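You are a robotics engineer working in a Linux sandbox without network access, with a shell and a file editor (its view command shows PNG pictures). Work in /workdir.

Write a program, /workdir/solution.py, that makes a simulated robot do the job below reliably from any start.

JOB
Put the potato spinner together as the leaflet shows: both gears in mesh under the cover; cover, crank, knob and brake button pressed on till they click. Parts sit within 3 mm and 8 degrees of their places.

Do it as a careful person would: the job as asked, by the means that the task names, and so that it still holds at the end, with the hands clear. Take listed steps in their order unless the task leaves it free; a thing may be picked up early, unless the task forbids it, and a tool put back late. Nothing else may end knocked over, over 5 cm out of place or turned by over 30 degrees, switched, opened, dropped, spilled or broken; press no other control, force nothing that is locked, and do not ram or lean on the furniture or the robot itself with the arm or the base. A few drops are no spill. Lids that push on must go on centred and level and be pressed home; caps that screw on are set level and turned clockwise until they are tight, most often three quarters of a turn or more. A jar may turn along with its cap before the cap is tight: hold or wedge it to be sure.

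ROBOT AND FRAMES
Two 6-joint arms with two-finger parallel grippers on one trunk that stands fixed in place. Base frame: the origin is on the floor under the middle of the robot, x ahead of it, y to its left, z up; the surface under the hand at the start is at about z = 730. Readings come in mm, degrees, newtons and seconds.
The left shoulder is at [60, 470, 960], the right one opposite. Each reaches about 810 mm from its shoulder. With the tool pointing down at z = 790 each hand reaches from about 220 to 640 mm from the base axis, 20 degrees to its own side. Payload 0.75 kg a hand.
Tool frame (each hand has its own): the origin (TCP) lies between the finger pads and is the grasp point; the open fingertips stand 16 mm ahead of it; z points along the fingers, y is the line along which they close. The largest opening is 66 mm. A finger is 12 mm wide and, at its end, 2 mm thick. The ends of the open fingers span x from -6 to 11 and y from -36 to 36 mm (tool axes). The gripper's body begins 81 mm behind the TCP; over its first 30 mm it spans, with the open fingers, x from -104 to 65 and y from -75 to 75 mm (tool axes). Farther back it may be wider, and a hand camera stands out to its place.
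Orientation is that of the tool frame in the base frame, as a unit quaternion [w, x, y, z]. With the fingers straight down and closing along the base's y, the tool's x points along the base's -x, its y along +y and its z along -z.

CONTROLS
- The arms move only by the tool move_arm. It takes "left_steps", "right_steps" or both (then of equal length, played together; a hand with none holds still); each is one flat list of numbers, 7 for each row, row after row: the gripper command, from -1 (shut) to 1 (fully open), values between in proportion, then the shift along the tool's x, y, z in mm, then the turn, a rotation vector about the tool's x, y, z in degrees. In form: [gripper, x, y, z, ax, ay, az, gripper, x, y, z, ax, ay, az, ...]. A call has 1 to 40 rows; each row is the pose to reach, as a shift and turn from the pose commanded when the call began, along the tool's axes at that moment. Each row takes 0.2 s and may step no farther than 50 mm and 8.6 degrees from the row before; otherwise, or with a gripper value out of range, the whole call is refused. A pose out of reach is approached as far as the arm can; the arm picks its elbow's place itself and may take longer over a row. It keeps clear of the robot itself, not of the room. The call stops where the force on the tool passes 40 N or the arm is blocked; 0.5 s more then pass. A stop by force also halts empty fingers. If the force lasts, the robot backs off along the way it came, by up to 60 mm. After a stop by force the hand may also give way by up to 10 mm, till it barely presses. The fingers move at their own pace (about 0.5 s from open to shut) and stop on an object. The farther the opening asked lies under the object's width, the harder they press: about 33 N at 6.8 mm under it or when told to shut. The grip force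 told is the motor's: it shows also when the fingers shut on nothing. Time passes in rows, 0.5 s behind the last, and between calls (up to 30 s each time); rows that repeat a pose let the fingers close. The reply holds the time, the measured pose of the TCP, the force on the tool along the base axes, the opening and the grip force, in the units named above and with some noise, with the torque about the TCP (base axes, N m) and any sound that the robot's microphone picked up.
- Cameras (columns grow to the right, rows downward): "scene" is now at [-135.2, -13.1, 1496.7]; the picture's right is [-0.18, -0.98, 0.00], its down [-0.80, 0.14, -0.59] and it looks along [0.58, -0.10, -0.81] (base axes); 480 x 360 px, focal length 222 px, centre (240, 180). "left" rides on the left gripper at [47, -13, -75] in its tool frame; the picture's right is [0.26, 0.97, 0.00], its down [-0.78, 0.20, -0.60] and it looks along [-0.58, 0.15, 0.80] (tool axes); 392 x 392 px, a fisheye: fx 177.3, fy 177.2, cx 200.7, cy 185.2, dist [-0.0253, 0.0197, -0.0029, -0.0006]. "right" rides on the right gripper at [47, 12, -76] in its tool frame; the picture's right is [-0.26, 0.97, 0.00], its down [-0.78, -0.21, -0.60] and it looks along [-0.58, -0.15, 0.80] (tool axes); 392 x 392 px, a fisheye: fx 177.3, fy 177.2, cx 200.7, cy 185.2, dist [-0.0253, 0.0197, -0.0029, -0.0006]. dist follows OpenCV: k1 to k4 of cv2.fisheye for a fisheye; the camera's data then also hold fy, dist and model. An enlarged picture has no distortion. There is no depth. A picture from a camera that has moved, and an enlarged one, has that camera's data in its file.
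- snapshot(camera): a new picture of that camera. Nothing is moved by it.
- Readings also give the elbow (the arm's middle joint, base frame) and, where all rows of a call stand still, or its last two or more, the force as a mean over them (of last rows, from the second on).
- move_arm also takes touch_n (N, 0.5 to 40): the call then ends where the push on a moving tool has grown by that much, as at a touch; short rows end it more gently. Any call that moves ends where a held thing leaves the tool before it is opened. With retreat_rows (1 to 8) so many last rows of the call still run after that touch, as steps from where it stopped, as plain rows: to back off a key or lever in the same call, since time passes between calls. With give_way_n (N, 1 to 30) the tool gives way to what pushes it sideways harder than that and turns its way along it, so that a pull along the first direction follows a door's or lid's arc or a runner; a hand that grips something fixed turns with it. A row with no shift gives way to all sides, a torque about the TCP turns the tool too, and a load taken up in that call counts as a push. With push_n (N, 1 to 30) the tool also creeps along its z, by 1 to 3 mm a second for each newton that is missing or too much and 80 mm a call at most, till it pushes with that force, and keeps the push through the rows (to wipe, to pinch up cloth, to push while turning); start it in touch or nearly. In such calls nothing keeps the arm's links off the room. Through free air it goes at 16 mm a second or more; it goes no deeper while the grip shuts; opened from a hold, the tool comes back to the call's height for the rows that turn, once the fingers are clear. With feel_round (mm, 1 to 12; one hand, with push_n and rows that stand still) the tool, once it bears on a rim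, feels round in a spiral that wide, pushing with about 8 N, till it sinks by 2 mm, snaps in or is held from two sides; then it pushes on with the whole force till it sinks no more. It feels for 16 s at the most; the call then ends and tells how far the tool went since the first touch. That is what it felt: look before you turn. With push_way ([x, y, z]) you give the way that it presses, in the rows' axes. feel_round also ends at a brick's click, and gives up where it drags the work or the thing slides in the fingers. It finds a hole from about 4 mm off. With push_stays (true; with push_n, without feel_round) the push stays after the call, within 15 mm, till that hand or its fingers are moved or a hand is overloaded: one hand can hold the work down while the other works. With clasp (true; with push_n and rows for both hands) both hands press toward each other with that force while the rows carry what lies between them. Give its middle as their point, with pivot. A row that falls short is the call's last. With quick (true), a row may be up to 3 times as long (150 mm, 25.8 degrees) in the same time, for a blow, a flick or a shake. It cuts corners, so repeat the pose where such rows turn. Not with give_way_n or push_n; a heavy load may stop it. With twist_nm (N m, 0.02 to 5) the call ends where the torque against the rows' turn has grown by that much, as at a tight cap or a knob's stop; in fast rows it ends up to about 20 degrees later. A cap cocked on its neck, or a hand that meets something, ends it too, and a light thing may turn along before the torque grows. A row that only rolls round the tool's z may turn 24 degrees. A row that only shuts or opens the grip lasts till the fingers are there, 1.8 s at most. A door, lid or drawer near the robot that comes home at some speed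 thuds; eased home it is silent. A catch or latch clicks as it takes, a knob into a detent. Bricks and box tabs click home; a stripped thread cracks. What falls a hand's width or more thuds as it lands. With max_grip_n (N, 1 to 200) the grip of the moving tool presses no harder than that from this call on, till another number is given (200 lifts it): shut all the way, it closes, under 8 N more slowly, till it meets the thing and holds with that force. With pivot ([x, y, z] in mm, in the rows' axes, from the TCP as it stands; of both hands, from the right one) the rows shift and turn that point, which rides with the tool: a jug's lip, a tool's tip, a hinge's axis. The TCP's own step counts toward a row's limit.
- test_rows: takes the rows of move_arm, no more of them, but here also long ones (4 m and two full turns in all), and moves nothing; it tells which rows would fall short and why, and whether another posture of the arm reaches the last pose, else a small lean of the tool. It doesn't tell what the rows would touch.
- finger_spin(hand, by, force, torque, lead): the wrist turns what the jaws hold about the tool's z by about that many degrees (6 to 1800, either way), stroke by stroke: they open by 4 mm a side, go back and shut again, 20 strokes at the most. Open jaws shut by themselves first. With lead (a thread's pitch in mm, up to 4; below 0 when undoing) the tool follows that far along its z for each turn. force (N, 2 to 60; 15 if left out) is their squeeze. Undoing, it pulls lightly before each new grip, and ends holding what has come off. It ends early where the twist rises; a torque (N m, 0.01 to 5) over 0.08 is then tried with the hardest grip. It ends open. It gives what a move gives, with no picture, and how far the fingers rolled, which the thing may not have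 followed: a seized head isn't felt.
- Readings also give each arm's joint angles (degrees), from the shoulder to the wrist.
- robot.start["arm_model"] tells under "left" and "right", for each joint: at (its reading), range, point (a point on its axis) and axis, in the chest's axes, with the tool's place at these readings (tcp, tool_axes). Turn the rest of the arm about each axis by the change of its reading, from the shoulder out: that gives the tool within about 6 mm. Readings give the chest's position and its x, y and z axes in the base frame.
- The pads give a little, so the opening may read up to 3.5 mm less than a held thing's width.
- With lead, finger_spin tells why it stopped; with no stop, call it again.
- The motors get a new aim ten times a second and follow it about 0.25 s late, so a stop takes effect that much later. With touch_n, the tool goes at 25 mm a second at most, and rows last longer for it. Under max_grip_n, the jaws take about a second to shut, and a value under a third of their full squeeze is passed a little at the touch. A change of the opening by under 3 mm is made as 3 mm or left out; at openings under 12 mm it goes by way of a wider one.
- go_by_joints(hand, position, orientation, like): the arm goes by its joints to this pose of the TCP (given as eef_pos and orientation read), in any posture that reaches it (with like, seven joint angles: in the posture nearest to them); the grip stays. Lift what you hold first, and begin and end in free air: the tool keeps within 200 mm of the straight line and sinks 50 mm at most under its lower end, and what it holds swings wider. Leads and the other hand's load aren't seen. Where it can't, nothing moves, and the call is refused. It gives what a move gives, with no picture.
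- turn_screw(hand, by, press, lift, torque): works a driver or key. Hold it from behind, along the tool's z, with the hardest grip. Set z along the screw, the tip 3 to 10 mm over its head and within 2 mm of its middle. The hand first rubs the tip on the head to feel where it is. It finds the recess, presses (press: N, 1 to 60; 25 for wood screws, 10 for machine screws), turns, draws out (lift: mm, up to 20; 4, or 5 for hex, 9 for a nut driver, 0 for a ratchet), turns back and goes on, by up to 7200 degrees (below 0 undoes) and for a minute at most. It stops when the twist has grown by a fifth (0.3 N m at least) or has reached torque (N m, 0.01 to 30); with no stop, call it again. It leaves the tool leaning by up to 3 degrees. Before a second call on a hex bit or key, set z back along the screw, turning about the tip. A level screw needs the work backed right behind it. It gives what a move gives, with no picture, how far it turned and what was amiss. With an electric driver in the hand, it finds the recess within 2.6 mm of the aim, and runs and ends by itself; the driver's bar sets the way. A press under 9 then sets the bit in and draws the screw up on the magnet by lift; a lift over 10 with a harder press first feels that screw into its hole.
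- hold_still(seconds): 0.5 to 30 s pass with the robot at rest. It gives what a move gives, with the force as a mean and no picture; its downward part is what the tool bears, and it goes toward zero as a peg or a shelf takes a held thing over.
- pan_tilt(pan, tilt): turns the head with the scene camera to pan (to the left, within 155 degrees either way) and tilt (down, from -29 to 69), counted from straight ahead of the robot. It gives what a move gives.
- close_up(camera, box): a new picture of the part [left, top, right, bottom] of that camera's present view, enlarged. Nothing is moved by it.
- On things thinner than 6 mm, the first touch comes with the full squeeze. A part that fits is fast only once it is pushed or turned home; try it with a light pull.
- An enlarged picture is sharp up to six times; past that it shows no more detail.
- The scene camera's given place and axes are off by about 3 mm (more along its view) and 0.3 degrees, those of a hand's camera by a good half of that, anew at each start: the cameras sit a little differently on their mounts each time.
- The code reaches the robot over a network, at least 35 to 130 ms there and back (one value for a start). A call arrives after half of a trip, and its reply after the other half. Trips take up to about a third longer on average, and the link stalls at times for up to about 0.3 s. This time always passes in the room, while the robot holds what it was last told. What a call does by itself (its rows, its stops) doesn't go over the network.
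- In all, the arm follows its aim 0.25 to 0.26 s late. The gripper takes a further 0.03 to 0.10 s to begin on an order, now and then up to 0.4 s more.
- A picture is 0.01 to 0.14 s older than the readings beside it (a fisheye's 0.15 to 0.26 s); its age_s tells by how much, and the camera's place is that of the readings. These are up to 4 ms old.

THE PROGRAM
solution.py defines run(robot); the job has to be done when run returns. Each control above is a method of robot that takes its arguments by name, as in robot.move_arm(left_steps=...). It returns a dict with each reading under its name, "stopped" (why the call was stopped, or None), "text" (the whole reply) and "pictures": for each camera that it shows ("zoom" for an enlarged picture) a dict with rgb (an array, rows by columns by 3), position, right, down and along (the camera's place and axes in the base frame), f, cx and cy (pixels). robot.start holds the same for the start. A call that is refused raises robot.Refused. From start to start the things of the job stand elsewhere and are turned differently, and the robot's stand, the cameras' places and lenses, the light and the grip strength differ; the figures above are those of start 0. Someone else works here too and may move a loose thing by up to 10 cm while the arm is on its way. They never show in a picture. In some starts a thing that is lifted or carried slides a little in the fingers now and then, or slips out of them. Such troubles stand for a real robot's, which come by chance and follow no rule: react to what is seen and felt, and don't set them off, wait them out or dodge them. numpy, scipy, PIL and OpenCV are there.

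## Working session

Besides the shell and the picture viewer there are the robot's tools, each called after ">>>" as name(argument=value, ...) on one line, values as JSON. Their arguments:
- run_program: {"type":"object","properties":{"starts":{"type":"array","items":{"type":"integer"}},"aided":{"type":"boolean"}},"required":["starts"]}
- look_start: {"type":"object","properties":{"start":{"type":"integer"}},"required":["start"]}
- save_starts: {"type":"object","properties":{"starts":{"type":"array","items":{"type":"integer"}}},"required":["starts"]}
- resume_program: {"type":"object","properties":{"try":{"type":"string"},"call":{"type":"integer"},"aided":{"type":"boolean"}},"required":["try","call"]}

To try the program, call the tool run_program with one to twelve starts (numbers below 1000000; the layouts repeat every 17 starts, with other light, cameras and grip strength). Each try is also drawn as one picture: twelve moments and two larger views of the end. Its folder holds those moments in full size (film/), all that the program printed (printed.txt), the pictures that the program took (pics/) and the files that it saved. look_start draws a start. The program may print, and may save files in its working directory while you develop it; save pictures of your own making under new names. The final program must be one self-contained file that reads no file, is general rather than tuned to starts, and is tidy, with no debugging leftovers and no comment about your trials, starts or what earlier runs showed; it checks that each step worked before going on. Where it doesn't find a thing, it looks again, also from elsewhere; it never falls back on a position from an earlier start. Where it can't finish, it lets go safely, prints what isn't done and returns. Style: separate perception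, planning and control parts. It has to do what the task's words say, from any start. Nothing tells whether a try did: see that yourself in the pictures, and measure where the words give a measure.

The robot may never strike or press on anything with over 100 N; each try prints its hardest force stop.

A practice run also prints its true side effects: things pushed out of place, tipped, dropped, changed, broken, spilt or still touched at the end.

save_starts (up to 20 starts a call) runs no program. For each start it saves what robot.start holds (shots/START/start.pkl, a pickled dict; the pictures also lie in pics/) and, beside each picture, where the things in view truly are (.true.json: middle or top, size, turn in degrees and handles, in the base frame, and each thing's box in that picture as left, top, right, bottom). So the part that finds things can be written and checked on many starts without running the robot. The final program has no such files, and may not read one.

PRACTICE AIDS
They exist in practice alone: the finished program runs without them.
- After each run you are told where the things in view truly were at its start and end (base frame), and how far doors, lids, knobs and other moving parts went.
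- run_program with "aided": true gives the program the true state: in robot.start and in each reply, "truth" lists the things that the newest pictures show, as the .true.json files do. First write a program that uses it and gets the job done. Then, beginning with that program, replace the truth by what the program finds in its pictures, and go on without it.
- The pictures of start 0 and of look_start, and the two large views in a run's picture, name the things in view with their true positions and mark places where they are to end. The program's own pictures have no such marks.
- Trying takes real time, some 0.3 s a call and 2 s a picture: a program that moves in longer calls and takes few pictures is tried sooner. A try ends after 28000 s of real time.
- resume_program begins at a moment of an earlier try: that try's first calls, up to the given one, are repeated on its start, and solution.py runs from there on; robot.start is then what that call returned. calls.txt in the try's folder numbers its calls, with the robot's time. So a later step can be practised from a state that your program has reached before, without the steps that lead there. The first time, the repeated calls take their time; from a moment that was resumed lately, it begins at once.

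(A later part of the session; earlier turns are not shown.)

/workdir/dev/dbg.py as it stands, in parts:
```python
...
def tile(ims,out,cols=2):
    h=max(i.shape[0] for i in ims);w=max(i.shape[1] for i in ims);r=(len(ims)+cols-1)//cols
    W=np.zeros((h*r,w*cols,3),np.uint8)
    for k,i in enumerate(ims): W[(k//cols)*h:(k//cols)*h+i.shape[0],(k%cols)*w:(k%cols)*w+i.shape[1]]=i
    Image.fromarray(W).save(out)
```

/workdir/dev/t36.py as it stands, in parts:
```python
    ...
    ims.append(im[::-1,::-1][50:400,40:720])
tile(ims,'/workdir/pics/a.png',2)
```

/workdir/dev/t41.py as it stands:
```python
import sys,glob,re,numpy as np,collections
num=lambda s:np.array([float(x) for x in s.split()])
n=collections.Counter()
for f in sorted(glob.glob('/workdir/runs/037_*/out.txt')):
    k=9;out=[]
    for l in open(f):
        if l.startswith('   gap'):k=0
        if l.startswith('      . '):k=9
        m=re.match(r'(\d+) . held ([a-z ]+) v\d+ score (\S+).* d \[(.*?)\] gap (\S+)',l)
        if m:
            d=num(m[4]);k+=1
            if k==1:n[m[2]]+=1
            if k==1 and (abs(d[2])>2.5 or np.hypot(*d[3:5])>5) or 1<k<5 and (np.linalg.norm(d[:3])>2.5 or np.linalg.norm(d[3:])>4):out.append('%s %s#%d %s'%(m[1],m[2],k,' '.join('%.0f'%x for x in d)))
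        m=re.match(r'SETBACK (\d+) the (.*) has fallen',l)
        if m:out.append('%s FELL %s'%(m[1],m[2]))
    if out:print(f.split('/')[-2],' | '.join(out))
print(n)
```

>>> run_program(starts=[200,201,202,203,204,205,206,207,208,209,210,211], aided=false)

```text
start 200: the program ran to its end; ended at 1165 s after 970 calls; force stops 0; side effects: none; picture: runs/042_start200/film.png
truly, at the start (base frame, mm): spinner bowl middle [572.0, -8.0, 777.0], turned -83.0 degrees; spinner basket middle [555.0, 221.0, 782.0], turned -102.0 degrees; spinner lid middle [577.0, -226.0, 749.0], turned 93.0 degrees; small gear middle [420.0, 15.0, 738.0], turned 101.0 degrees; large gear middle [378.0, 100.0, 747.0], turned -89.0 degrees; gear cover middle [367.0, 256.0, 742.0], turned 18.0 degrees; spinner crank middle [382.0, -116.0, 744.0], turned 78.0 degrees; crank knob middle [378.0, -287.0, 743.0], turned 174.0 degrees; brake button middle [395.0, -357.0, 742.0], turned -48.0 degrees; yellow silk gerbera middle [435.0, -512.0, 759.0], turned 106.0 degrees; yellow silk gerbera middle [545.0, -512.0, 759.0], turned 106.0 degrees; wooden flower rest middle [490.0, -542.0, 746.0], turned -90.0 degrees; yellow silk gerbera middle [380.0, -572.0, 759.0], turned -74.0 degrees; yellow silk gerbera middle [490.0, -572.0, 759.0], turned -74.0 degrees; yellow silk gerbera middle [600.0, -572.0, 759.0], turned -74.0 degrees
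truly, at the end (base frame, mm): spinner bowl middle [396.0, 2.0, 777.0], turned -133.0 degrees; spinner basket middle [396.0, 2.0, 793.0], turned 160.0 degrees; spinner lid middle [397.0, 1.0, 835.0], turned 69.0 degrees; gear cover middle [408.0, 29.0, 841.0], turned 70.0 degrees; spinner crank middle [421.0, 64.0, 868.0], turned 69.0 degrees; crank knob middle [430.0, 88.0, 882.0], turned -89.0 degrees; brake button middle [450.0, -32.0, 841.0], turned -129.0 degrees; yellow silk gerbera middle [435.0, -512.0, 759.0], turned 106.0 degrees; yellow silk gerbera middle [380.0, -572.0, 759.0], turned -74.0 degrees; wooden flower rest middle [490.0, -542.0, 746.0], turned -90.0 degrees; yellow silk gerbera middle [545.0, -512.0, 759.0], turned 106.0 degrees; yellow silk gerbera middle [490.0, -572.0, 759.0], turned -74.0 degrees; yellow silk gerbera middle [600.0, -572.0, 759.0], turned -74.0 degrees
The spinner is together.

start 201: the program ran to its end; ended at 1408 s after 1053 calls; force stops 0; side effects: none; picture: runs/042_start201/film.png
truly, at the start (base frame, mm): spinner bowl middle [558.0, 82.0, 777.0], turned -128.0 degrees; spinner basket middle [591.0, 338.0, 782.0], turned -161.0 degrees; spinner lid middle [593.0, -210.0, 749.0], turned -100.0 degrees; small gear middle [443.0, -162.0, 738.0], turned -163.0 degrees; large gear middle [352.0, 92.0, 747.0], turned 41.0 degrees; gear cover middle [382.0, 290.0, 742.0], turned 169.0 degrees; spinner crank middle [425.0, -290.0, 744.0], turned -5.0 degrees; crank knob middle [410.0, -79.0, 743.0], turned 179.0 degrees; brake button middle [328.0, -65.0, 742.0], turned -50.0 degrees; yellow silk gerbera middle [435.0, -462.0, 759.0], turned 106.0 degrees; yellow silk gerbera middle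 [545.0, -462.0, 759.0], turned 106.0 degrees; wooden flower rest middle [490.0, -492.0, 746.0], turned -90.0 degrees; yellow silk gerbera middle [380.0, -522.0, 759.0], turned -74.0 degrees; yellow silk gerbera middle [490.0, -522.0, 759.0], turned -74.0 degrees; yellow silk gerbera middle [600.0, -522.0, 759.0], turned -74.0 degrees
truly, at the end (base frame, mm): spinner bowl middle [394.0, 74.0, 777.0], turned -126.0 degrees; spinner basket middle [394.0, 75.0, 793.0], turned 108.0 degrees; spinner lid middle [395.0, 74.0, 835.0], turned 19.0 degrees; gear cover middle [424.0, 84.0, 841.0], turned 21.0 degrees; spinner crank middle [459.0, 97.0, 868.0], turned 21.0 degrees; crank knob middle [483.0, 106.0, 882.0], turned 154.0 degrees; brake button middle [404.0, 12.0, 841.0], turned -47.0 degrees; yellow silk gerbera middle [380.0, -522.0, 759.0], turned -74.0 degrees; yellow silk gerbera middle [435.0, -462.0, 759.0], turned 106.0 degrees; yellow silk gerbera middle [490.0, -522.0, 759.0], turned -74.0 degrees; wooden flower rest middle [490.0, -492.0, 746.0], turned -90.0 degrees; yellow silk gerbera middle [545.0, -462.0, 759.0], turned 106.0 degrees; yellow silk gerbera middle [600.0, -522.0, 759.0], turned -74.0 degrees; marble foot middle [500.0, -735.0, 745.0], turned 0.0 degrees
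Setback: the knob is not where it was.
The spinner is together.

start 202: the program ran to its end; ended at 1090 s after 879 calls; force stops 0; side effects: none; picture: runs/042_start202/film.png
truly, at the start (base frame, mm): spinner bowl middle [495.0, 50.0, 777.0], turned 110.0 degrees; spinner basket middle [520.0, 350.0, 782.0], turned -180.0 degrees; spinner lid middle [536.0, -234.0, 749.0], turned 13.0 degrees; small gear middle [314.0, -64.0, 738.0], turned 12.0 degrees; large gear middle [304.0, 132.0, 747.0], turned -92.0 degrees; gear cover middle [341.0, 298.0, 742.0], turned 163.0 degrees; spinner crank middle [306.0, 30.0, 744.0], turned 141.0 degrees; crank knob middle [279.0, -195.0, 743.0], turned -142.0 degrees; brake button middle [377.0, -140.0, 742.0], turned -9.0 degrees; yellow silk gerbera middle [385.0, -462.0, 759.0], turned 106.0 degrees; yellow silk gerbera middle [495.0, -462.0, 759.0], turned 106.0 degrees
truly, at the end (base frame, mm): spinner bowl middle [468.0, 4.0, 777.0], turned 34.0 degrees; spinner basket middle [468.0, 5.0, 793.0], turned 102.0 degrees; spinner lid middle [469.0, 4.0, 835.0], turned 102.0 degrees; large gear middle [460.0, 49.0, 849.0], turned -170.0 degrees; gear cover middle [464.0, 34.0, 841.0], turned 103.0 degrees; spinner crank middle [456.0, 71.0, 868.0], turned 99.0 degrees; crank knob middle [452.0, 96.0, 882.0], turned -170.0 degrees; brake button middle [533.0, 6.0, 841.0], turned -83.0 degrees; yellow silk gerbera middle [330.0, -522.0, 759.0], turned -74.0 degrees; yellow silk gerbera middle [385.0, -462.0, 759.0], turned 106.0 degrees; yellow silk gerbera middle [440.0, -522.0, 759.0], turned -74.0 degrees; wooden flower rest middle [440.0, -492.0, 746.0], turned -90.0 degrees;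 yellow silk gerbera middle [495.0, -462.0, 759.0], turned 106.0 degrees; yellow silk gerbera middle [550.0, -522.0, 759.0], turned -74.0 degrees; marble foot middle [450.0, -735.0, 745.0], turned 0.0 degrees
Setback: the cover has fallen out of the fingers.
The spinner is together.

start 203: the program ran to its end; ended at 1210 s after 928 calls; force stops 0; side effects: none; picture: runs/042_start203/film.png
truly, at the start (base frame, mm): spinner bowl middle [541.0, 146.0, 777.0], turned 165.0 degrees; spinner basket middle [571.0, 362.0, 782.0], turned -88.0 degrees; spinner lid middle [552.0, -106.0, 749.0], turned -76.0 degrees; small gear middle [377.0, -76.0, 738.0], turned 10.0 degrees; large gear middle [366.0, 232.0, 747.0], turned -93.0 degrees; gear cover middle [405.0, 395.0, 742.0], turned 78.0 degrees; spinner crank middle [341.0, -5.0, 744.0], turned 23.0 degrees; crank knob middle [343.0, -180.0, 743.0], turned 74.0 degrees; brake button middle [384.0, 118.0, 742.0], turned -162.0 degrees; yellow silk gerbera middle [435.0, -362.0, 759.0], turned 106.0 degrees; yellow silk gerbera middle [545.0, -362.0, 759.0], turned 106.0 degrees; wooden flower rest middle [490.0, -392.0, 746.0], turned -90.0 degrees
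truly, at the end (base frame, mm): spinner bowl middle [392.0, 42.0, 777.0], turned -137.0 degrees; spinner basket middle [392.0, 42.0, 793.0], turned 50.0 degrees; spinner lid middle [392.0, 43.0, 835.0], turned 48.0 degrees; gear cover middle [412.0, 66.0, 841.0], turned 50.0 degrees; spinner crank middle [436.0, 94.0, 868.0], turned 49.0 degrees; crank knob middle [453.0, 113.0, 882.0], turned -155.0 degrees; brake button middle [430.0, -7.0, 841.0], turned -11.0 degrees; yellow silk gerbera middle [380.0, -422.0, 759.0], turned -74.0 degrees; yellow silk gerbera middle [490.0, -422.0, 759.0], turned -74.0 degrees; wooden flower rest middle [490.0, -392.0, 746.0], turned -90.0 degrees; yellow silk gerbera middle [435.0, -362.0, 759.0], turned 106.0 degrees; marble foot middle [500.0, -635.0, 745.0], turned 0.0 degrees; glass flower tube middle [370.0, -778.0, 785.0], turned -90.0 degrees; yellow silk gerbera middle [600.0, -422.0, 759.0], turned -74.0 degrees; glass flower tube middle [430.0, -778.0, 785.0], turned -90.0 degrees; yellow silk gerbera middle [545.0, -362.0, 759.0], turned 106.0 degrees
The spinner is together.

start 204: the program ran to its end; ended at 1251 s after 1000 calls; force stops 0; side effects: none; picture: runs/042_start204/film.png
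truly, at the start (base frame, mm): spinner bowl middle [490.0, 43.0, 777.0], turned -91.0 degrees; spinner basket middle [523.0, 249.0, 782.0], turned 83.0 degrees; spinner lid middle [472.0, -266.0, 749.0], turned -7.0 degrees; small gear middle [261.0, -9.0, 738.0], turned 25.0 degrees; large gear middle [300.0, 86.0, 747.0], turned -168.0 degrees; gear cover middle [292.0, 228.0, 742.0], turned 146.0 degrees; spinner crank middle [327.0, -10.0, 744.0], turned 74.0 degrees; crank knob middle [297.0, -224.0, 743.0], turned 121.0 degrees; brake button middle [309.0, -133.0, 742.0], turned -158.0 degrees; yellow silk gerbera middle [335.0, -512.0, 759.0], turned 106.0 degrees; yellow silk gerbera middle [445.0, -512.0, 759.0], turned 106.0 degrees
truly, at the end (base frame, mm): spinner bowl middle [447.0, -20.0, 777.0], turned -171.0 degrees; spinner basket middle [447.0, -21.0, 793.0], turned -180.0 degrees; spinner lid middle [448.0, -20.0, 835.0], turned 90.0 degrees; large gear middle [448.0, 26.0, 849.0], turned 178.0 degrees; gear cover middle [448.0, 10.0, 841.0], turned 91.0 degrees; spinner crank middle [448.0, 47.0, 868.0], turned 89.0 degrees; crank knob middle [449.0, 73.0, 882.0], turned -88.0 degrees; brake button middle [510.0, -33.0, 841.0], turned -112.0 degrees; yellow silk gerbera middle [335.0, -512.0, 759.0], turned 106.0 degrees; yellow silk gerbera middle [445.0, -512.0, 759.0], turned 106.0 degrees; wooden flower rest middle [390.0, -542.0, 746.0], turned -90.0 degrees; yellow silk gerbera middle [280.0, -572.0, 759.0], turned -74.0 degrees; yellow silk gerbera middle [390.0, -572.0, 759.0], turned -74.0 degrees; yellow silk gerbera middle [500.0, -572.0, 759.0], turned -74.0 degrees; marble foot middle [400.0, -785.0, 745.0], turned 0.0 degrees
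The spinner is together.

start 205: the program ran to its end; ended at 1252 s after 959 calls; force stops 0; side effects: none; picture: runs/042_start205/film.png
truly, at the start (base frame, mm): spinner bowl middle [471.0, 127.0, 777.0], turned -173.0 degrees; spinner basket middle [466.0, 387.0, 782.0], turned -101.0 degrees; spinner lid middle [415.0, -139.0, 749.0], turned 107.0 degrees; small gear middle [221.0, 50.0, 738.0], turned 173.0 degrees; large gear middle [269.0, 260.0, 747.0], turned 61.0 degrees; gear cover middle [247.0, 430.0, 742.0], turned -96.0 degrees; spinner crank middle [254.0, -166.0, 744.0], turned 90.0 degrees; crank knob middle [282.0, 84.0, 743.0], turned -81.0 degrees; brake button middle [236.0, -77.0, 742.0], turned 115.0 degrees; yellow silk gerbera middle [335.0, -362.0, 759.0], turned 106.0 degrees; yellow silk gerbera middle [445.0, -362.0, 759.0], turned 106.0 degrees; wooden flower rest middle [390.0, -392.0, 746.0], turned -90.0 degrees; spinner leaflet middle [691.0, 171.0, 863.0], turned -91.0 degrees
truly, at the end (base frame, mm): spinner bowl middle [333.0, 64.0, 777.0], turned -117.0 degrees; spinner basket middle [333.0, 64.0, 793.0], turned -140.0 degrees; spinner lid middle [334.0, 65.0, 835.0], turned 41.0 degrees; gear cover middle [357.0, 84.0, 841.0], turned 43.0 degrees; spinner crank middle [385.0, 109.0, 868.0], turned 41.0 degrees; crank knob middle [404.0, 125.0, 882.0], turned -91.0 degrees; brake button middle [365.0, 10.0, 841.0], turned 88.0 degrees; yellow silk gerbera middle [280.0, -422.0, 759.0], turned -74.0 degrees; yellow silk gerbera middle [390.0, -422.0, 759.0], turned -74.0 degrees; wooden flower rest middle [390.0, -392.0, 746.0], turned -90.0 degrees; yellow silk gerbera middle [500.0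, -422.0, 759.0], turned -74.0 degrees; yellow silk gerbera middle [335.0, -362.0, 759.0], turned 106.0 degrees; marble foot middle [400.0, -635.0, 745.0], turned 0.0 degrees; yellow silk gerbera middle [445.0, -362.0, 759.0], turned 106.0 degrees; glass flower tube middle [330.0, -778.0, 785.0], turned -90.0 degrees; glass flower tube middle [270.0, -778.0, 785.0], turned -90.0 degrees
The spinner is together.

start 206: the program ran to its end; ended at 1054 s after 790 calls; force stops 0; side effects: none; picture: runs/042_start206/film.png
truly, at the start (base frame, mm): spinner bowl middle [487.0, 12.0, 777.0], turned 0.0 degrees; spinner basket middle [461.0, 254.0, 782.0], turned -123.0 degrees; spinner lid middle [505.0, -208.0, 749.0], turned -89.0 degrees; small gear middle [247.0, 311.0, 738.0], turned -74.0 degrees; large gear middle [286.0, 47.0, 747.0], turned -72.0 degrees; gear cover middle [273.0, 198.0, 742.0], turned -80.0 degrees; spinner crank middle [350.0, -137.0, 744.0], turned -7.0 degrees; crank knob middle [271.0, -62.0, 743.0], turned 61.0 degrees; brake button middle [311.0, -397.0, 742.0], turned 68.0 degrees; yellow silk gerbera middle [335.0, -512.0, 759.0], turned 106.0 degrees; yellow silk gerbera middle [445.0, -512.0, 759.0], turned 106.0 degrees; spinner leaflet middle [720.0, 21.0, 863.0], turned -88.0 degrees; wooden flower rest middle [390.0, -542.0, 746.0], turned -90.0 degrees
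truly, at the end (base frame, mm): spinner bowl middle [455.0, 8.0, 777.0], turned -16.0 degrees; spinner basket middle [455.0, 8.0, 793.0], turned -91.0 degrees; spinner lid middle [456.0, 9.0, 835.0], turned 89.0 degrees; small gear middle [433.0, 18.0, 837.0], turned -37.0 degrees; large gear middle [286.0, 47.0, 747.0], turned -72.0 degrees; gear cover middle [273.0, 198.0, 742.0], turned -80.0 degrees; spinner crank middle [350.0, -137.0, 744.0], turned -7.0 degrees; crank knob middle [271.0, -62.0, 743.0], turned 61.0 degrees; brake button middle [311.0, -397.0, 742.0], turned 68.0 degrees; yellow silk gerbera middle [335.0, -512.0, 759.0], turned 106.0 degrees; yellow silk gerbera middle [445.0, -512.0, 759.0], turned 106.0 degrees; wooden flower rest middle [390.0, -542.0, 746.0], turned -90.0 degrees; yellow silk gerbera middle [280.0, -572.0, 759.0], turned -74.0 degrees; yellow silk gerbera middle [390.0, -572.0, 759.0], turned -74.0 degrees; yellow silk gerbera middle [500.0, -572.0, 759.0], turned -74.0 degrees; marble foot middle [400.0, -785.0, 745.0], turned 0.0 degrees
Setback: the small gear has fallen out of the fingers.
Setback: the small gear is nowhere to be seen.
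Setback: the small gear is nowhere to be seen.
Setback: the small gear is nowhere to be seen.
Setback: the small gear is nowhere to be seen.
Setback: the small gear is nowhere to be seen.
Setback: the small gear is nowhere to be seen.
Setback: the small gear is nowhere to be seen.
Giving up: the small gear is nowhere to be seen.
Not done: the small gear is not on; the large gear is not on; the cover is not on; the crank is not on; the knob is not on; the brake button is not on.

start 207: the program ran to its end; ended at 1383 s after 1095 calls; force stops 0; side effects: none; picture: runs/042_start207/film.png
truly, at the start (base frame, mm): spinner bowl middle [452.0, 112.0, 777.0], turned 102.0 degrees; spinner basket middle [487.0, 378.0, 782.0], turned 125.0 degrees; spinner lid middle [462.0, -144.0, 749.0], turned -96.0 degrees; small gear middle [247.0, -98.0, 738.0], turned -44.0 degrees; large gear middle [273.0, 96.0, 747.0], turned 93.0 degrees; gear cover middle [231.0, 267.0, 742.0], turned 86.0 degrees; spinner crank middle [310.0, -76.0, 744.0], turned 109.0 degrees; crank knob middle [321.0, -231.0, 743.0], turned -9.0 degrees; brake button middle [305.0, 246.0, 742.0], turned 177.0 degrees; yellow silk gerbera middle [335.0, -412.0, 759.0], turned 106.0 degrees; yellow silk gerbera middle [445.0, -412.0, 759.0], turned 106.0 degrees; spinner leaflet middle [715.0, 68.0, 863.0], turned -91.0 degrees
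truly, at the end (base frame, mm): spinner bowl middle [333.0, 56.0, 777.0], turned 103.0 degrees; spinner basket middle [334.0, 56.0, 793.0], turned 140.0 degrees; spinner lid middle [334.0, 56.0, 835.0], turned 50.0 degrees; gear cover middle [354.0, 79.0, 841.0], turned 49.0 degrees; spinner crank middle [378.0, 107.0, 868.0], turned 50.0 degrees; crank knob middle [395.0, 127.0, 882.0], turned -92.0 degrees; brake button middle [374.0, 6.0, 841.0], turned -150.0 degrees; yellow silk gerbera middle [280.0, -472.0, 759.0], turned -74.0 degrees; yellow silk gerbera middle [390.0, -472.0, 759.0], turned -74.0 degrees; wooden flower rest middle [390.0, -442.0, 746.0], turned -90.0 degrees; yellow silk gerbera middle [335.0, -412.0, 759.0], turned 106.0 degrees; yellow silk gerbera middle [500.0, -472.0, 759.0], turned -74.0 degrees; yellow silk gerbera middle [445.0, -412.0, 759.0], turned 106.0 degrees; marble foot middle [400.0, -685.0, 745.0], turned 0.0 degrees; glass flower tube middle [330.0, -828.0, 785.0], turned -90.0 degrees; glass flower tube middle [270.0, -828.0, 785.0], turned -90.0 degrees
Setback: the basket has fallen out of the fingers.
Setback: the lid has slid too far in the fingers.
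Setback: the large gear has fallen out of the fingers.
The spinner is together.

start 208: the program ran to its end; ended at 1402 s after 1062 calls; force stops 0; side effects: none; picture: runs/042_start208/film.png
truly, at the start (base frame, mm): spinner bowl middle [449.0, -75.0, 777.0], turned -64.0 degrees; spinner basket middle [463.0, 185.0, 782.0], turned -162.0 degrees; spinner lid middle [435.0, -322.0, 749.0], turned 178.0 degrees; small gear middle [273.0, -161.0, 738.0], turned 72.0 degrees; large gear middle [269.0, 7.0, 747.0], turned -157.0 degrees; gear cover middle [271.0, 213.0, 742.0], turned 167.0 degrees; spinner crank middle [287.0, -270.0, 744.0], turned 127.0 degrees; crank knob middle [243.0, -68.0, 743.0], turned 174.0 degrees; brake button middle [270.0, -347.0, 742.0], turned 46.0 degrees; yellow silk gerbera middle [445.0, -562.0, 759.0], turned 106.0 degrees; yellow silk gerbera middle [335.0, -562.0, 759.0], turned 106.0 degrees; wooden flower rest middle [390.0, -592.0, 746.0], turned -90.0 degrees; yellow silk gerbera middle [390.0, -622.0, 759.0], turned -74.0 degrees; yellow silk gerbera middle [500.0, -622.0, 759.0], turned -74.0 degrees; yellow silk gerbera middle [280.0, -622.0, 759.0], turned -74.0 degrees; spinner leaflet middle [705.0, -9.0, 863.0], turned -91.0 degrees
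truly, at the end (base frame, mm): spinner bowl middle [418.0, -30.0, 777.0], turned -42.0 degrees; spinner basket middle [419.0, -30.0, 793.0], turned -78.0 degrees; spinner lid middle [419.0, -30.0, 835.0], turned -79.0 degrees; large gear middle [428.0, -75.0, 849.0], turned -79.0 degrees; gear cover middle [426.0, -59.0, 841.0], turned -81.0 degrees; spinner crank middle [432.0, -96.0, 868.0], turned -79.0 degrees; crank knob middle [437.0, -121.0, 882.0], turned -67.0 degrees; yellow silk gerbera middle [335.0, -562.0, 759.0], turned 106.0 degrees; yellow silk gerbera middle [445.0, -562.0, 759.0], turned 106.0 degrees; wooden flower rest middle [390.0, -592.0, 746.0], turned -90.0 degrees; yellow silk gerbera middle [280.0, -622.0, 759.0], turned -74.0 degrees; yellow silk gerbera middle [390.0, -622.0, 759.0], turned -74.0 degrees; yellow silk gerbera middle [500.0, -622.0, 759.0], turned -74.0 degrees
Setback: the large gear is not where it was.
Setback: the small gear has slipped in the fingers.
Setback: the crank has fallen out of the fingers.
The spinner is together.

start 209: the program ran to its end; ended at 1330 s after 1080 calls; force stops 0; side effects: none; picture: runs/042_start209/film.png
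truly, at the start (base frame, mm): spinner bowl middle [596.0, 103.0, 777.0], turned -89.0 degrees; spinner basket middle [615.0, 367.0, 782.0], turned -10.0 degrees; spinner lid middle [654.0, -156.0, 749.0], turned -90.0 degrees; small gear middle [414.0, -150.0, 738.0], turned 76.0 degrees; large gear middle [406.0, 105.0, 747.0], turned 157.0 degrees; gear cover middle [454.0, 336.0, 742.0], turned 100.0 degrees; spinner crank middle [490.0, -65.0, 744.0], turned -153.0 degrees; crank knob middle [510.0, -258.0, 743.0], turned -93.0 degrees; brake button middle [497.0, -162.0, 742.0], turned -177.0 degrees; yellow silk gerbera middle [485.0, -412.0, 759.0], turned 106.0 degrees
truly, at the end (base frame, mm): spinner bowl middle [433.0, 16.0, 777.0], turned -162.0 degrees; spinner basket middle [433.0, 16.0, 793.0], turned -81.0 degrees; spinner lid middle [434.0, 17.0, 835.0], turned -81.0 degrees; gear cover middle [439.0, -13.0, 841.0], turned -82.0 degrees; spinner crank middle [445.0, -50.0, 868.0], turned -80.0 degrees; crank knob middle [449.0, -75.0, 882.0], turned -69.0 degrees; yellow silk gerbera middle [430.0, -472.0, 759.0], turned -74.0 degrees; yellow silk gerbera middle [485.0, -412.0, 759.0], turned 106.0 degrees; yellow silk gerbera middle [540.0, -472.0, 759.0], turned -74.0 degrees; wooden flower rest middle [540.0, -442.0, 746.0], turned -90.0 degrees; yellow silk gerbera middle [595.0, -412.0, 759.0], turned 106.0 degrees; marble foot middle [550.0, -685.0, 745.0], turned 0.0 degrees; yellow silk gerbera middle [650.0, -472.0, 759.0], turned -74.0 degrees; glass flower tube middle [420.0, -828.0, 785.0], turned -90.0 degrees; glass flower tube middle [480.0, -828.0, 785.0], turned -90.0 degrees
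The spinner is together.

start 210: the program ran to its end; ended at 1308 s after 1006 calls; force stops 0; side effects: none; picture: runs/042_start210/film.png
truly, at the start (base frame, mm): spinner bowl middle [489.0, 73.0, 777.0], turned -88.0 degrees; spinner basket middle [503.0, 301.0, 782.0], turned -119.0 degrees; spinner lid middle [490.0, -191.0, 749.0], turned 1.0 degrees; small gear middle [346.0, 8.0, 738.0], turned 3.0 degrees; large gear middle [340.0, 145.0, 747.0], turned 82.0 degrees; gear cover middle [312.0, 270.0, 742.0], turned -73.0 degrees; spinner crank middle [339.0, -58.0, 744.0], turned 152.0 degrees; crank knob middle [342.0, -184.0, 743.0], turned -58.0 degrees; brake button middle [310.0, -270.0, 742.0], turned 133.0 degrees; yellow silk gerbera middle [495.0, -412.0, 759.0], turned 106.0 degrees; yellow silk gerbera middle [385.0, -412.0, 759.0], turned 106.0 degrees; wooden flower rest middle [440.0, -442.0, 746.0], turned -90.0 degrees; yellow silk gerbera middle [440.0, -472.0, 759.0], turned -74.0 degrees; yellow silk gerbera middle [550.0, -472.0, 759.0], turned -74.0 degrees; yellow silk gerbera middle [330.0, -472.0, 759.0], turned -74.0 degrees; spinner leaflet middle [775.0, 50.0, 863.0], turned -84.0 degrees
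truly, at the end (base frame, mm): spinner bowl middle [339.0, -26.0, 777.0], turned 162.0 degrees; spinner basket middle [339.0, -25.0, 793.0], turned -131.0 degrees; spinner lid middle [340.0, -26.0, 835.0], turned 80.0 degrees; gear cover middle [345.0, 4.0, 841.0], turned 80.0 degrees; spinner crank middle [352.0, 41.0, 868.0], turned 80.0 degrees; crank knob middle [356.0, 66.0, 882.0], turned -59.0 degrees; brake button middle [399.0, -49.0, 841.0], turned 77.0 degrees; yellow silk gerbera middle [330.0, -472.0, 759.0], turned -74.0 degrees; yellow silk gerbera middle [440.0, -472.0, 759.0], turned -74.0 degrees; yellow silk gerbera middle [385.0, -412.0, 759.0], turned 106.0 degrees; wooden flower rest middle [440.0, -442.0, 746.0], turned -90.0 degrees; yellow silk gerbera middle [495.0, -412.0, 759.0], turned 106.0 degrees; yellow silk gerbera middle [550.0, -472.0, 759.0], turned -74.0 degrees; marble foot middle [450.0, -685.0, 745.0], turned 0.0 degrees; glass flower tube middle [320.0, -828.0, 785.0], turned -90.0 degrees; glass flower tube middle [380.0, -828.0, 785.0], turned -90.0 degrees
Setback: the bowl is not where it was.
Setback: the lid has fallen out of the fingers.
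The spinner is together.

start 211: the program ran to its end; ended at 1287 s after 1049 calls; force stops 0; side effects: none; picture: runs/042_start211/film.png
truly, at the start (base frame, mm): spinner bowl middle [578.0, 76.0, 777.0], turned -86.0 degrees; spinner basket middle [573.0, 362.0, 782.0], turned -93.0 degrees; spinner lid middle [540.0, -177.0, 749.0], turned -168.0 degrees; small gear middle [569.0, 219.0, 738.0], turned 133.0 degrees; large gear middle [422.0, 133.0, 747.0], turned -178.0 degrees; gear cover middle [374.0, 268.0, 742.0], turned 130.0 degrees; spinner crank middle [334.0, -143.0, 744.0], turned -52.0 degrees; crank knob middle [348.0, 55.0, 743.0], turned -95.0 degrees; brake button middle [304.0, 166.0, 742.0], turned 21.0 degrees; yellow silk gerbera middle [435.0, -412.0, 759.0], turned 106.0 degrees; yellow silk gerbera middle [545.0, -412.0, 759.0], turned 106.0 degrees
truly, at the end (base frame, mm): spinner bowl middle [391.0, 24.0, 777.0], turned 173.0 degrees; spinner basket middle [392.0, 24.0, 793.0], turned 150.0 degrees; spinner lid middle [392.0, 25.0, 835.0], turned -119.0 degrees; gear cover middle [377.0, -1.0, 841.0], turned -119.0 degrees; spinner crank middle [359.0, -34.0, 868.0], turned -118.0 degrees; crank knob middle [347.0, -56.0, 882.0], turned 140.0 degrees; brake button middle [344.0, 66.0, 841.0], turned -27.0 degrees; yellow silk gerbera middle [380.0, -472.0, 759.0], turned -74.0 degrees; yellow silk gerbera middle [490.0, -472.0, 759.0], turned -74.0 degrees; yellow silk gerbera middle [435.0, -412.0, 759.0], turned 106.0 degrees; wooden flower rest middle [490.0, -442.0, 746.0], turned -90.0 degrees; yellow silk gerbera middle [545.0, -412.0, 759.0], turned 106.0 degrees; yellow silk gerbera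 middle [600.0, -472.0, 759.0], turned -74.0 degrees; marble foot middle [500.0, -685.0, 745.0], turned 0.0 degrees; glass flower tube middle [370.0, -828.0, 785.0], turned -90.0 degrees; glass flower tube middle [430.0, -828.0, 785.0], turned -90.0 degrees
Setback: the lid sits askew in the fingers.
The spinner is together.
```

View /workdir/runs/042_start206/film.png

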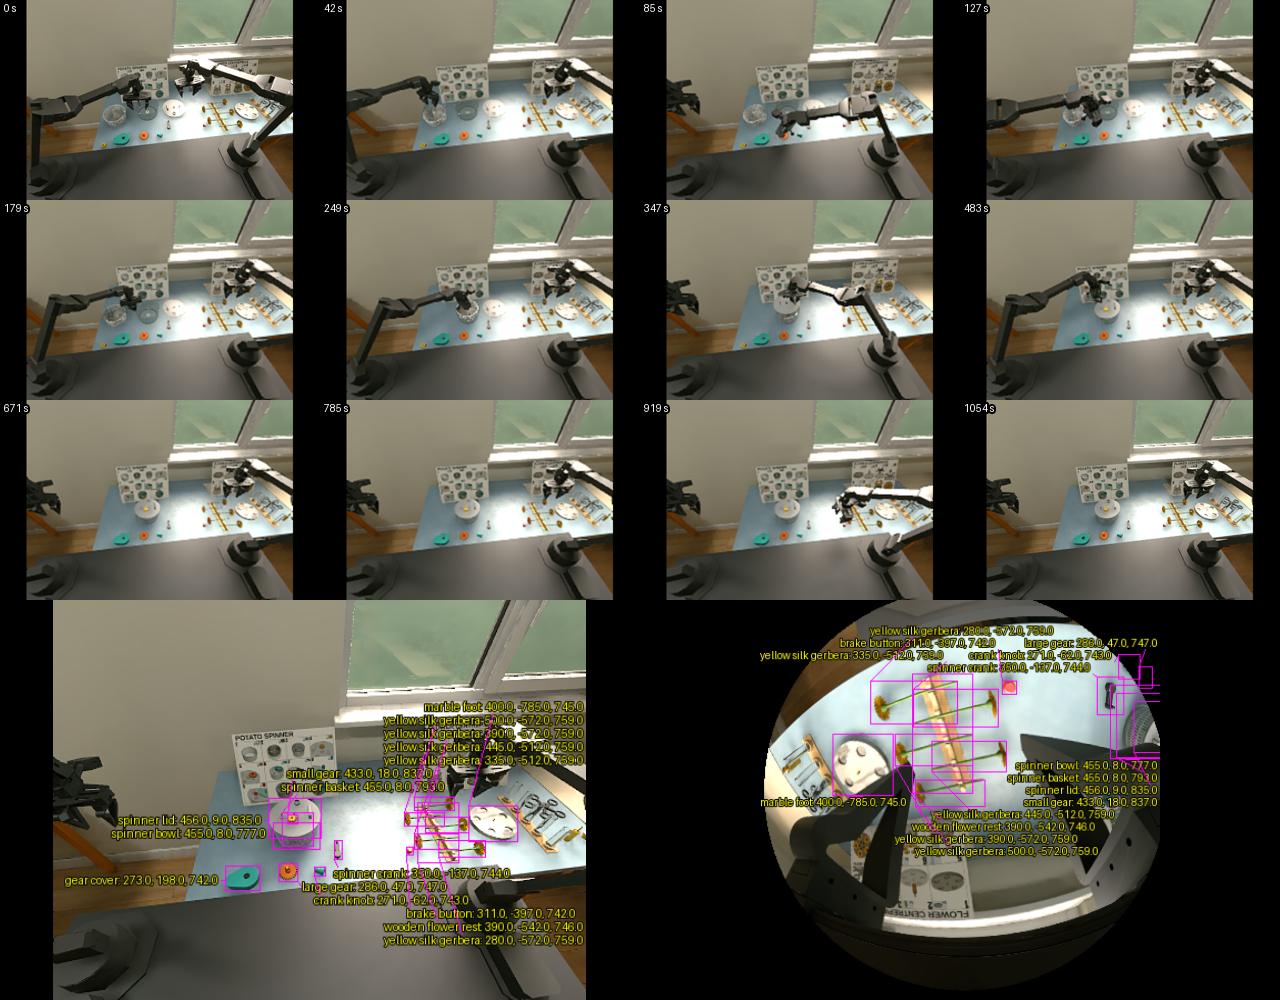

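```bash
cd /workdir; ls runs/042_start206/film runs/042_start206 | head -40; ls runs/042_start206/pics | wc -l; grep -n -i "thud\|heard\|left the\|stopp" runs/042_start206/calls.txt | head; sed -n 1,5p runs/042_start206/calls.txt | cut -c1-200
```

```text
runs/042_start206:
calls.txt
film
film.png
pics
printed.txt
solution.py

runs/042_start206/film:
00_0s.png
01_42s.png
02_85s.png
03_127s.png
04_179s.png
05_249s.png
06_347s.png
07_483s.png
08_671s.png
09_785s.png
10_919s.png
11_1054s.png
810
1 4.6 s move_arm
2 7.6 s move_arm
3 7.7 s close_up
4 8.5 s close_up
5 9.4 s close_up
```

```bash
cd /workdir/runs/042_start206; awk '$2>440 && $2<560' calls.txt | awk '{printf "%s %s %s | ",$1,$2,substr($4,1,5)}'; echo; ls pics | grep png | awk -F_ '$1>=60 && $1<=130' | tr '\n' ' '; cat /workdir/dev/dbg.py | head -50
```

```text
327 440.1 move_ | 328 440.9 move_ | 329 441.9 move_ | 330 443.0 move_ | 331 444.0 move_ | 332 444.1 close | 333 449.0 move_ | 334 454.3 move_ | 335 455.1 move_ | 336 455.9 move_ | 337 456.9 move_ | 338 458.0 move_ | 339 459.2 move_ | 340 463.8 move_ | 341 468.2 move_ | 342 468.3 close | 343 469.4 close | 344 469.9 close | 345 470.4 close | 346 470.9 close | 347 471.8 close | 348 473.3 close | 349 474.8 close | 350 476.0 close | 351 477.2 close | 352 482.9 move_ | 353 484.1 move_ | 354 484.2 close | 355 484.5 close | 356 485.6 snaps | 357 485.8 close | 358 490.9 move_ | 359 490.9 snaps | 360 491.3 close | 361 494.3 move_ | 362 494.4 snaps | 363 499.4 move_ | 364 503.6 move_ | 365 503.7 snaps | 366 504.0 snaps | 367 504.4 close | 368 504.8 close | 369 505.3 close | 370 508.2 move_ | 371 508.3 snaps | 372 508.7 close | 373 509.1 close | 374 512.2 move_ | 375 512.2 snaps | 376 512.6 close | 377 513.0 close | 378 513.4 snaps | 379 513.8 close | 380 516.5 move_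 | 381 516.5 snaps | 382 521.3 move_ | 383 525.5 move_ | 384 525.6 snaps | 385 528.4 move_ | 386 528.5 snaps | 387 529.6 move_ | 388 530.6 move_ | 389 531.8 move_ | 390 533.0 move_ | 391 536.2 move_ | 392 536.2 close | 393 537.4 close | 394 537.8 close | 395 538.3 close | 396 538.7 close | 397 539.6 close | 398 541.0 close | 399 542.4 close | 400 543.5 close | 401 544.7 close | 402 550.4 move_ | 403 551.5 move_ | 404 551.6 close | 405 552.0 close | 406 553.0 snaps | 407 553.2 close | 408 559.0 move_ | 409 559.0 snaps | 410 559.5 snaps | 411 559.8 snaps | 
060_zoom.png 062_zoom.png 074_zoom.png 075_zoom.png 076_zoom.png 078_zoom.png 079_zoom.png 082_left.png 083_zoom.png 084_zoom.png 085_zoom.png 086_zoom.png 089_left.png 090_zoom.png 099_zoom.png 100_zoom.png 102_zoom.png 103_zoom.png 104_zoom.png 105_zoom.png 108_left.png 117_left.png import sys; sys.path[:0]=['/workdir/src','/workdir/dev']
from c_fit import *
import pickle
from PIL import Image
np.set_printoptions(precision=2,suppress=True,linewidth=170)
def draw(view,items,scale=2,crop=None,label='',rot=False,hidden=()):
    im=cv2.resize(view.rgb,None,fx=scale,fy=scale,interpolation=cv2.INTER_CUBIC)
    cols=[(255,0,255),(0,255,0),(255,255,0),(0,128,255),(255,0,0),(255,255,255)]
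    for i,(s,T) in enumerate(items):
        c=Contour(view,s,T,[x for j,x in enumerate(items) if j!=i]+list(hidden),spacing=4,most=3000)
        for p in c.pixels:
            q=(p+.5)*scale-.5
            cv2.circle(im,(int(q[0]*16),int(q[1]*16)),12,cols[i%6],-1,cv2.LINE_AA,4)
    if crop is not None: im=im[int(crop[1]*scale):int(crop[3]*scale),int(crop[0]*scale):int(crop[2]*scale)]
    if rot: im=im[::-1,::-1]
    im=np.ascontiguousarray(im)
    if label: cv2.putText(im,label,(4,14),0,.45,(255,255,0),1,cv2.LINE_AA)
    return im
def tile(ims,out,cols=2):
    h=max(i.shape[0] for i in ims);w=max(i.shape[1] for i in ims);r=(len(ims)+cols-1)//cols
    W=np.zeros((h*r,w*cols,3),np.uint8)
    for k,i in enumerate(ims): W[(k//cols)*h:(k//cols)*h+i.shape[0],(k%cols)*w:(k%cols)*w+i.shape[1]]=i
    Image.fromarray(W).save(out)
```

```bash
cd /workdir/dev; cat > tp.py <<'E'
"tp.py RUN ids...: tiles a run's own pictures into pics/a.png"
from dbg import *
import glob
ims=[]
for n in sys.argv[2:]:
    f=glob.glob('/workdir/runs/%s/pics/%03d_*.png'%(sys.argv[1],int(n)))[0];im=np.array(Image.open(f).convert('RGB'))
    im=np.ascontiguousarray(cv2.resize(im,(340,340*im.shape[0]//im.shape[1]),interpolation=cv2.INTER_AREA));cv2.putText(im,n,(4,14),0,.5,(255,0,255),1,cv2.LINE_AA);ims.append(im)
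tile(ims,'/workdir/pics/a.png',4)
E
python tp.py 042_start206 332 342 354 355 356 357 404 405 406 407; cat ../runs/042_start206/pics/357_zoom.json; python tp.py 042_start206 332 342 354 355 356 357 406 407
```

```text
Traceback (most recent call last):
  File "/workdir/dev/tp.py", line 6, in <module>
    f=glob.glob('/workdir/runs/%s/pics/%03d_*.png'%(sys.argv[1],int(n)))[0];im=np.array(Image.open(f).convert('RGB'))
      ~~~~~~~~~~~~~~~~~~~~~~~~~~~~~~~~~~~~~~~~~~~~~~~~~~~~~~~~~~~~~~~~~~^^^
IndexError: list index out of range
cat: ../runs/042_start206/pics/357_zoom.json: No such file or directory
Traceback (most recent call last):
  File "/workdir/dev/tp.py", line 6, in <module>
    f=glob.glob('/workdir/runs/%s/pics/%03d_*.png'%(sys.argv[1],int(n)))[0];im=np.array(Image.open(f).convert('RGB'))
      ~~~~~~~~~~~~~~~~~~~~~~~~~~~~~~~~~~~~~~~~~~~~~~~~~~~~~~~~~~~~~~~~~~^^^
IndexError: list index out of range
```

View /workdir/pics/a.png

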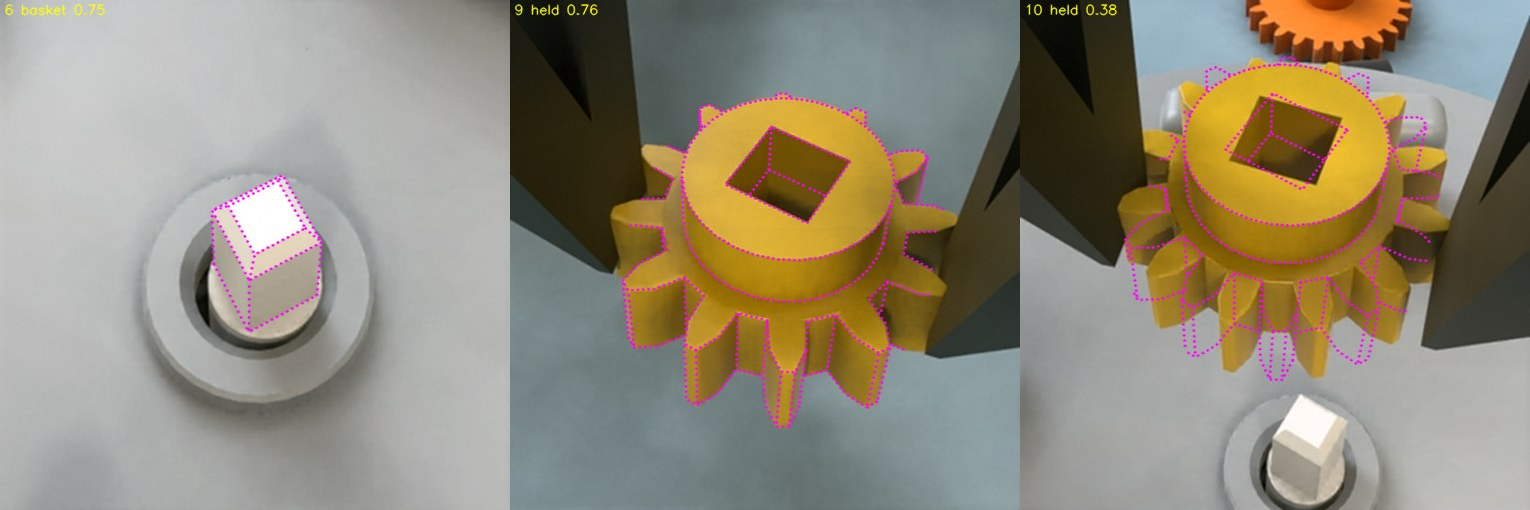

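```bash
cd /workdir/runs/042_start206; ls pics | grep png | awk -F_ '$1>=300 && $1<=420' | sed 's/.png//' | tr '\n' ' '; echo; grep -n "close_up\|snapshot" calls.txt | wc -l; sed -n 1,20p calls.txt | tr '\n' '|'; ls pics | head -30 | grep png | tr '\n' ' '; cat pics/060_zoom.json
```

```text
318_right 330_zoom 333_zoom 334_zoom 335_zoom 336_zoom 337_zoom 338_zoom 343_zoom 344_zoom 348_zoom 359_zoom 372_zoom 383_zoom 384_zoom 385_zoom 386_zoom 387_zoom 388_zoom 389_zoom 390_zoom 391_zoom 392_zoom 396_zoom 397_zoom 398_left 399_zoom 401_left 402_zoom 404_left 407_right 408_right 409_zoom 410_zoom 411_zoom 413_right 414_zoom 416_zoom 418_right 419_zoom 420_zoom 
402
1 4.6 s move_arm|2 7.6 s move_arm|3 7.7 s close_up|4 8.5 s close_up|5 9.4 s close_up|6 10.7 s close_up|7 10.9 s close_up|8 11.1 s close_up|9 11.3 s close_up|10 11.6 s close_up|11 12.0 s close_up|12 12.4 s close_up|13 13.0 s close_up|14 14.0 s close_up|15 15.0 s close_up|16 16.2 s close_up|17 17.5 s close_up|18 18.7 s close_up|19 23.2 s move_arm|20 23.3 s close_up|000_left.png 000_right.png 000_scene.png 004_zoom.png 005_zoom.png 006_zoom.png 007_zoom.png 008_zoom.png 009_zoom.png 010_zoom.png 011_zoom.png 012_zoom.png 013_zoom.png 014_zoom.png 016_zoom.png {"position": [218.1, -9.3, 885.8], "right": [-0.422, 0.897, 0.1314], "down": [0.5857, 0.1591, 0.7947], "along": [0.692, 0.4124, -0.5925], "f": 603.7, "cx": 201.1, "cy": 505.1, "age_s": 0.191}
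```

```bash
cd /workdir/dev; python tp.py 042_start206 348 359 372 383 396 397 398 399
```

```text
(no output)
```

View /workdir/pics/a.png

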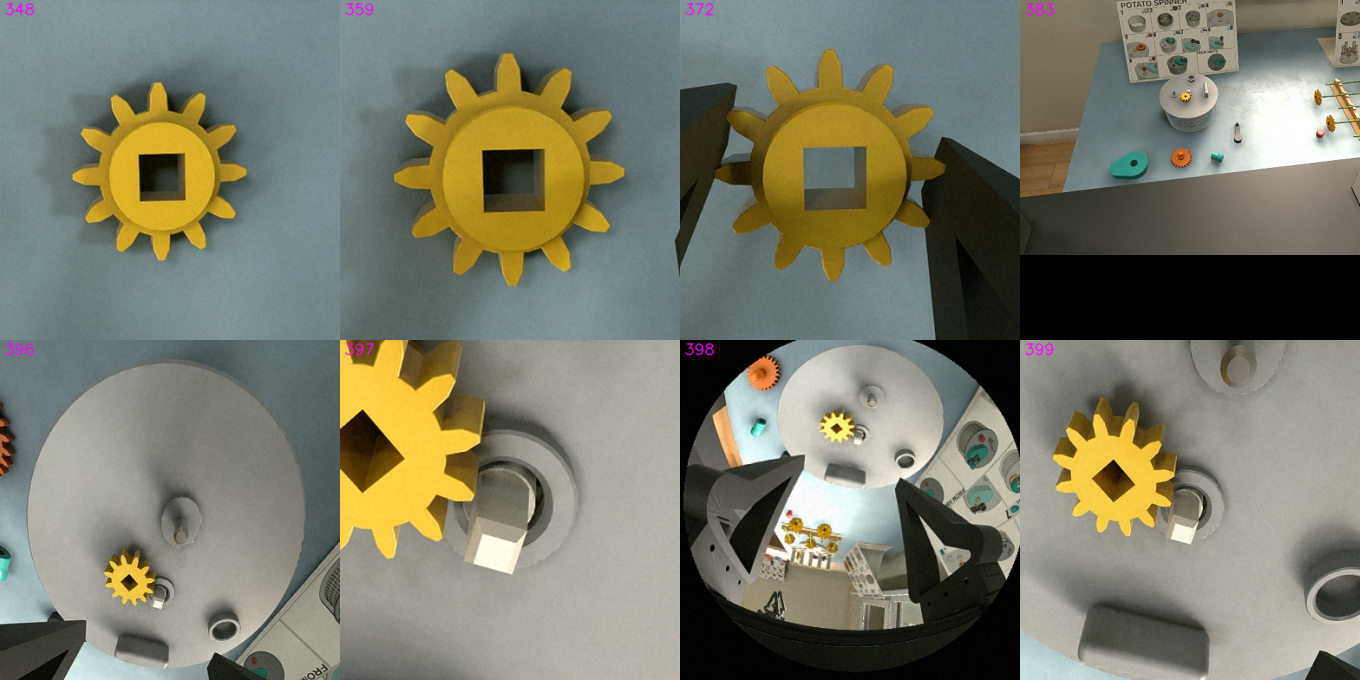

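```bash
cd /workdir/dev; cat > ends.py <<'E'
"ends.py BATCH starts...: the last close-ups of the lid in each run"
from dbg import *
import glob
ims=[]
for s in sys.argv[2:]:
    fs=sorted(glob.glob('/workdir/runs/%s_start%s/pics/*_zoom.png'%(sys.argv[1],s)),key=lambda f:int(f.split('/')[-1].split('_')[0]))
    im=np.array(Image.open(fs[-3]).convert('RGB'));im=np.ascontiguousarray(cv2.resize(im,(330,330*im.shape[0]//im.shape[1]),interpolation=cv2.INTER_AREA)[::-1,::-1])
    cv2.putText(im,s,(4,14),0,.5,(255,0,255),1,cv2.LINE_AA);ims.append(im)
tile(ims,'/workdir/pics/a.png',4)
E
python ends.py 042 200 201 202 203 204 205 207 208 209 210 211; python t41.py 2>&1 | tail -40 | cut -c1-150
```

```text
037_start115 185 bowl#1 -4 -2 -4 0 2 -0 | 932 brake button#1 -2 -0 0 -1 6 0
037_start116 211 bowl#1 -5 -0 -3 -1 3 0 | 352 lid#2 -2 4 -6 1 1 -0
037_start117 88 bowl#2 -1 2 1 1 0 0 | 143 basket#1 -1 -1 -5 -0 0 -3 | 295 small gear#2 -1 4 0 1 -1 7 | 795 brake button#2 -3 -2 1 -1 1 -0
037_start118 248 bowl#1 -6 -0 -3 1 2 0 | 809 knob#1 -2 1 3 -0 0 -0
037_start119 142 bowl#2 1 1 -2 1 0 0
037_start120 584 FELL cover
037_start121 275 lid#2 2 1 -2 -0 0 1 | 813 brake button#3 -0 -1 -2 -0 0 -0
037_start122 139 crank#2 2 -3 -0 -1 1 -0 | 314 lid#2 2 -2 -0 -0 -0 -0 | 677 crank#2 1 -2 0 -0 -0 -0
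037_start123 285 lid#2 -1 -0 -4 -0 2 -1
037_start124 245 basket#2 -0 0 -6 -0 1 -4 | 417 small gear#2 1 1 -2 0 -3 0 | 578 cover#3 0 -3 0 -0 -0 0
037_start125 400 small gear#2 3 -0 -0 -0 -0 -0
Counter({'crank': 19, 'knob': 18, 'cover': 18, 'small gear': 17, 'large gear': 16, 'brake button': 13, 'bowl': 12, 'basket': 12, 'lid': 12})
```

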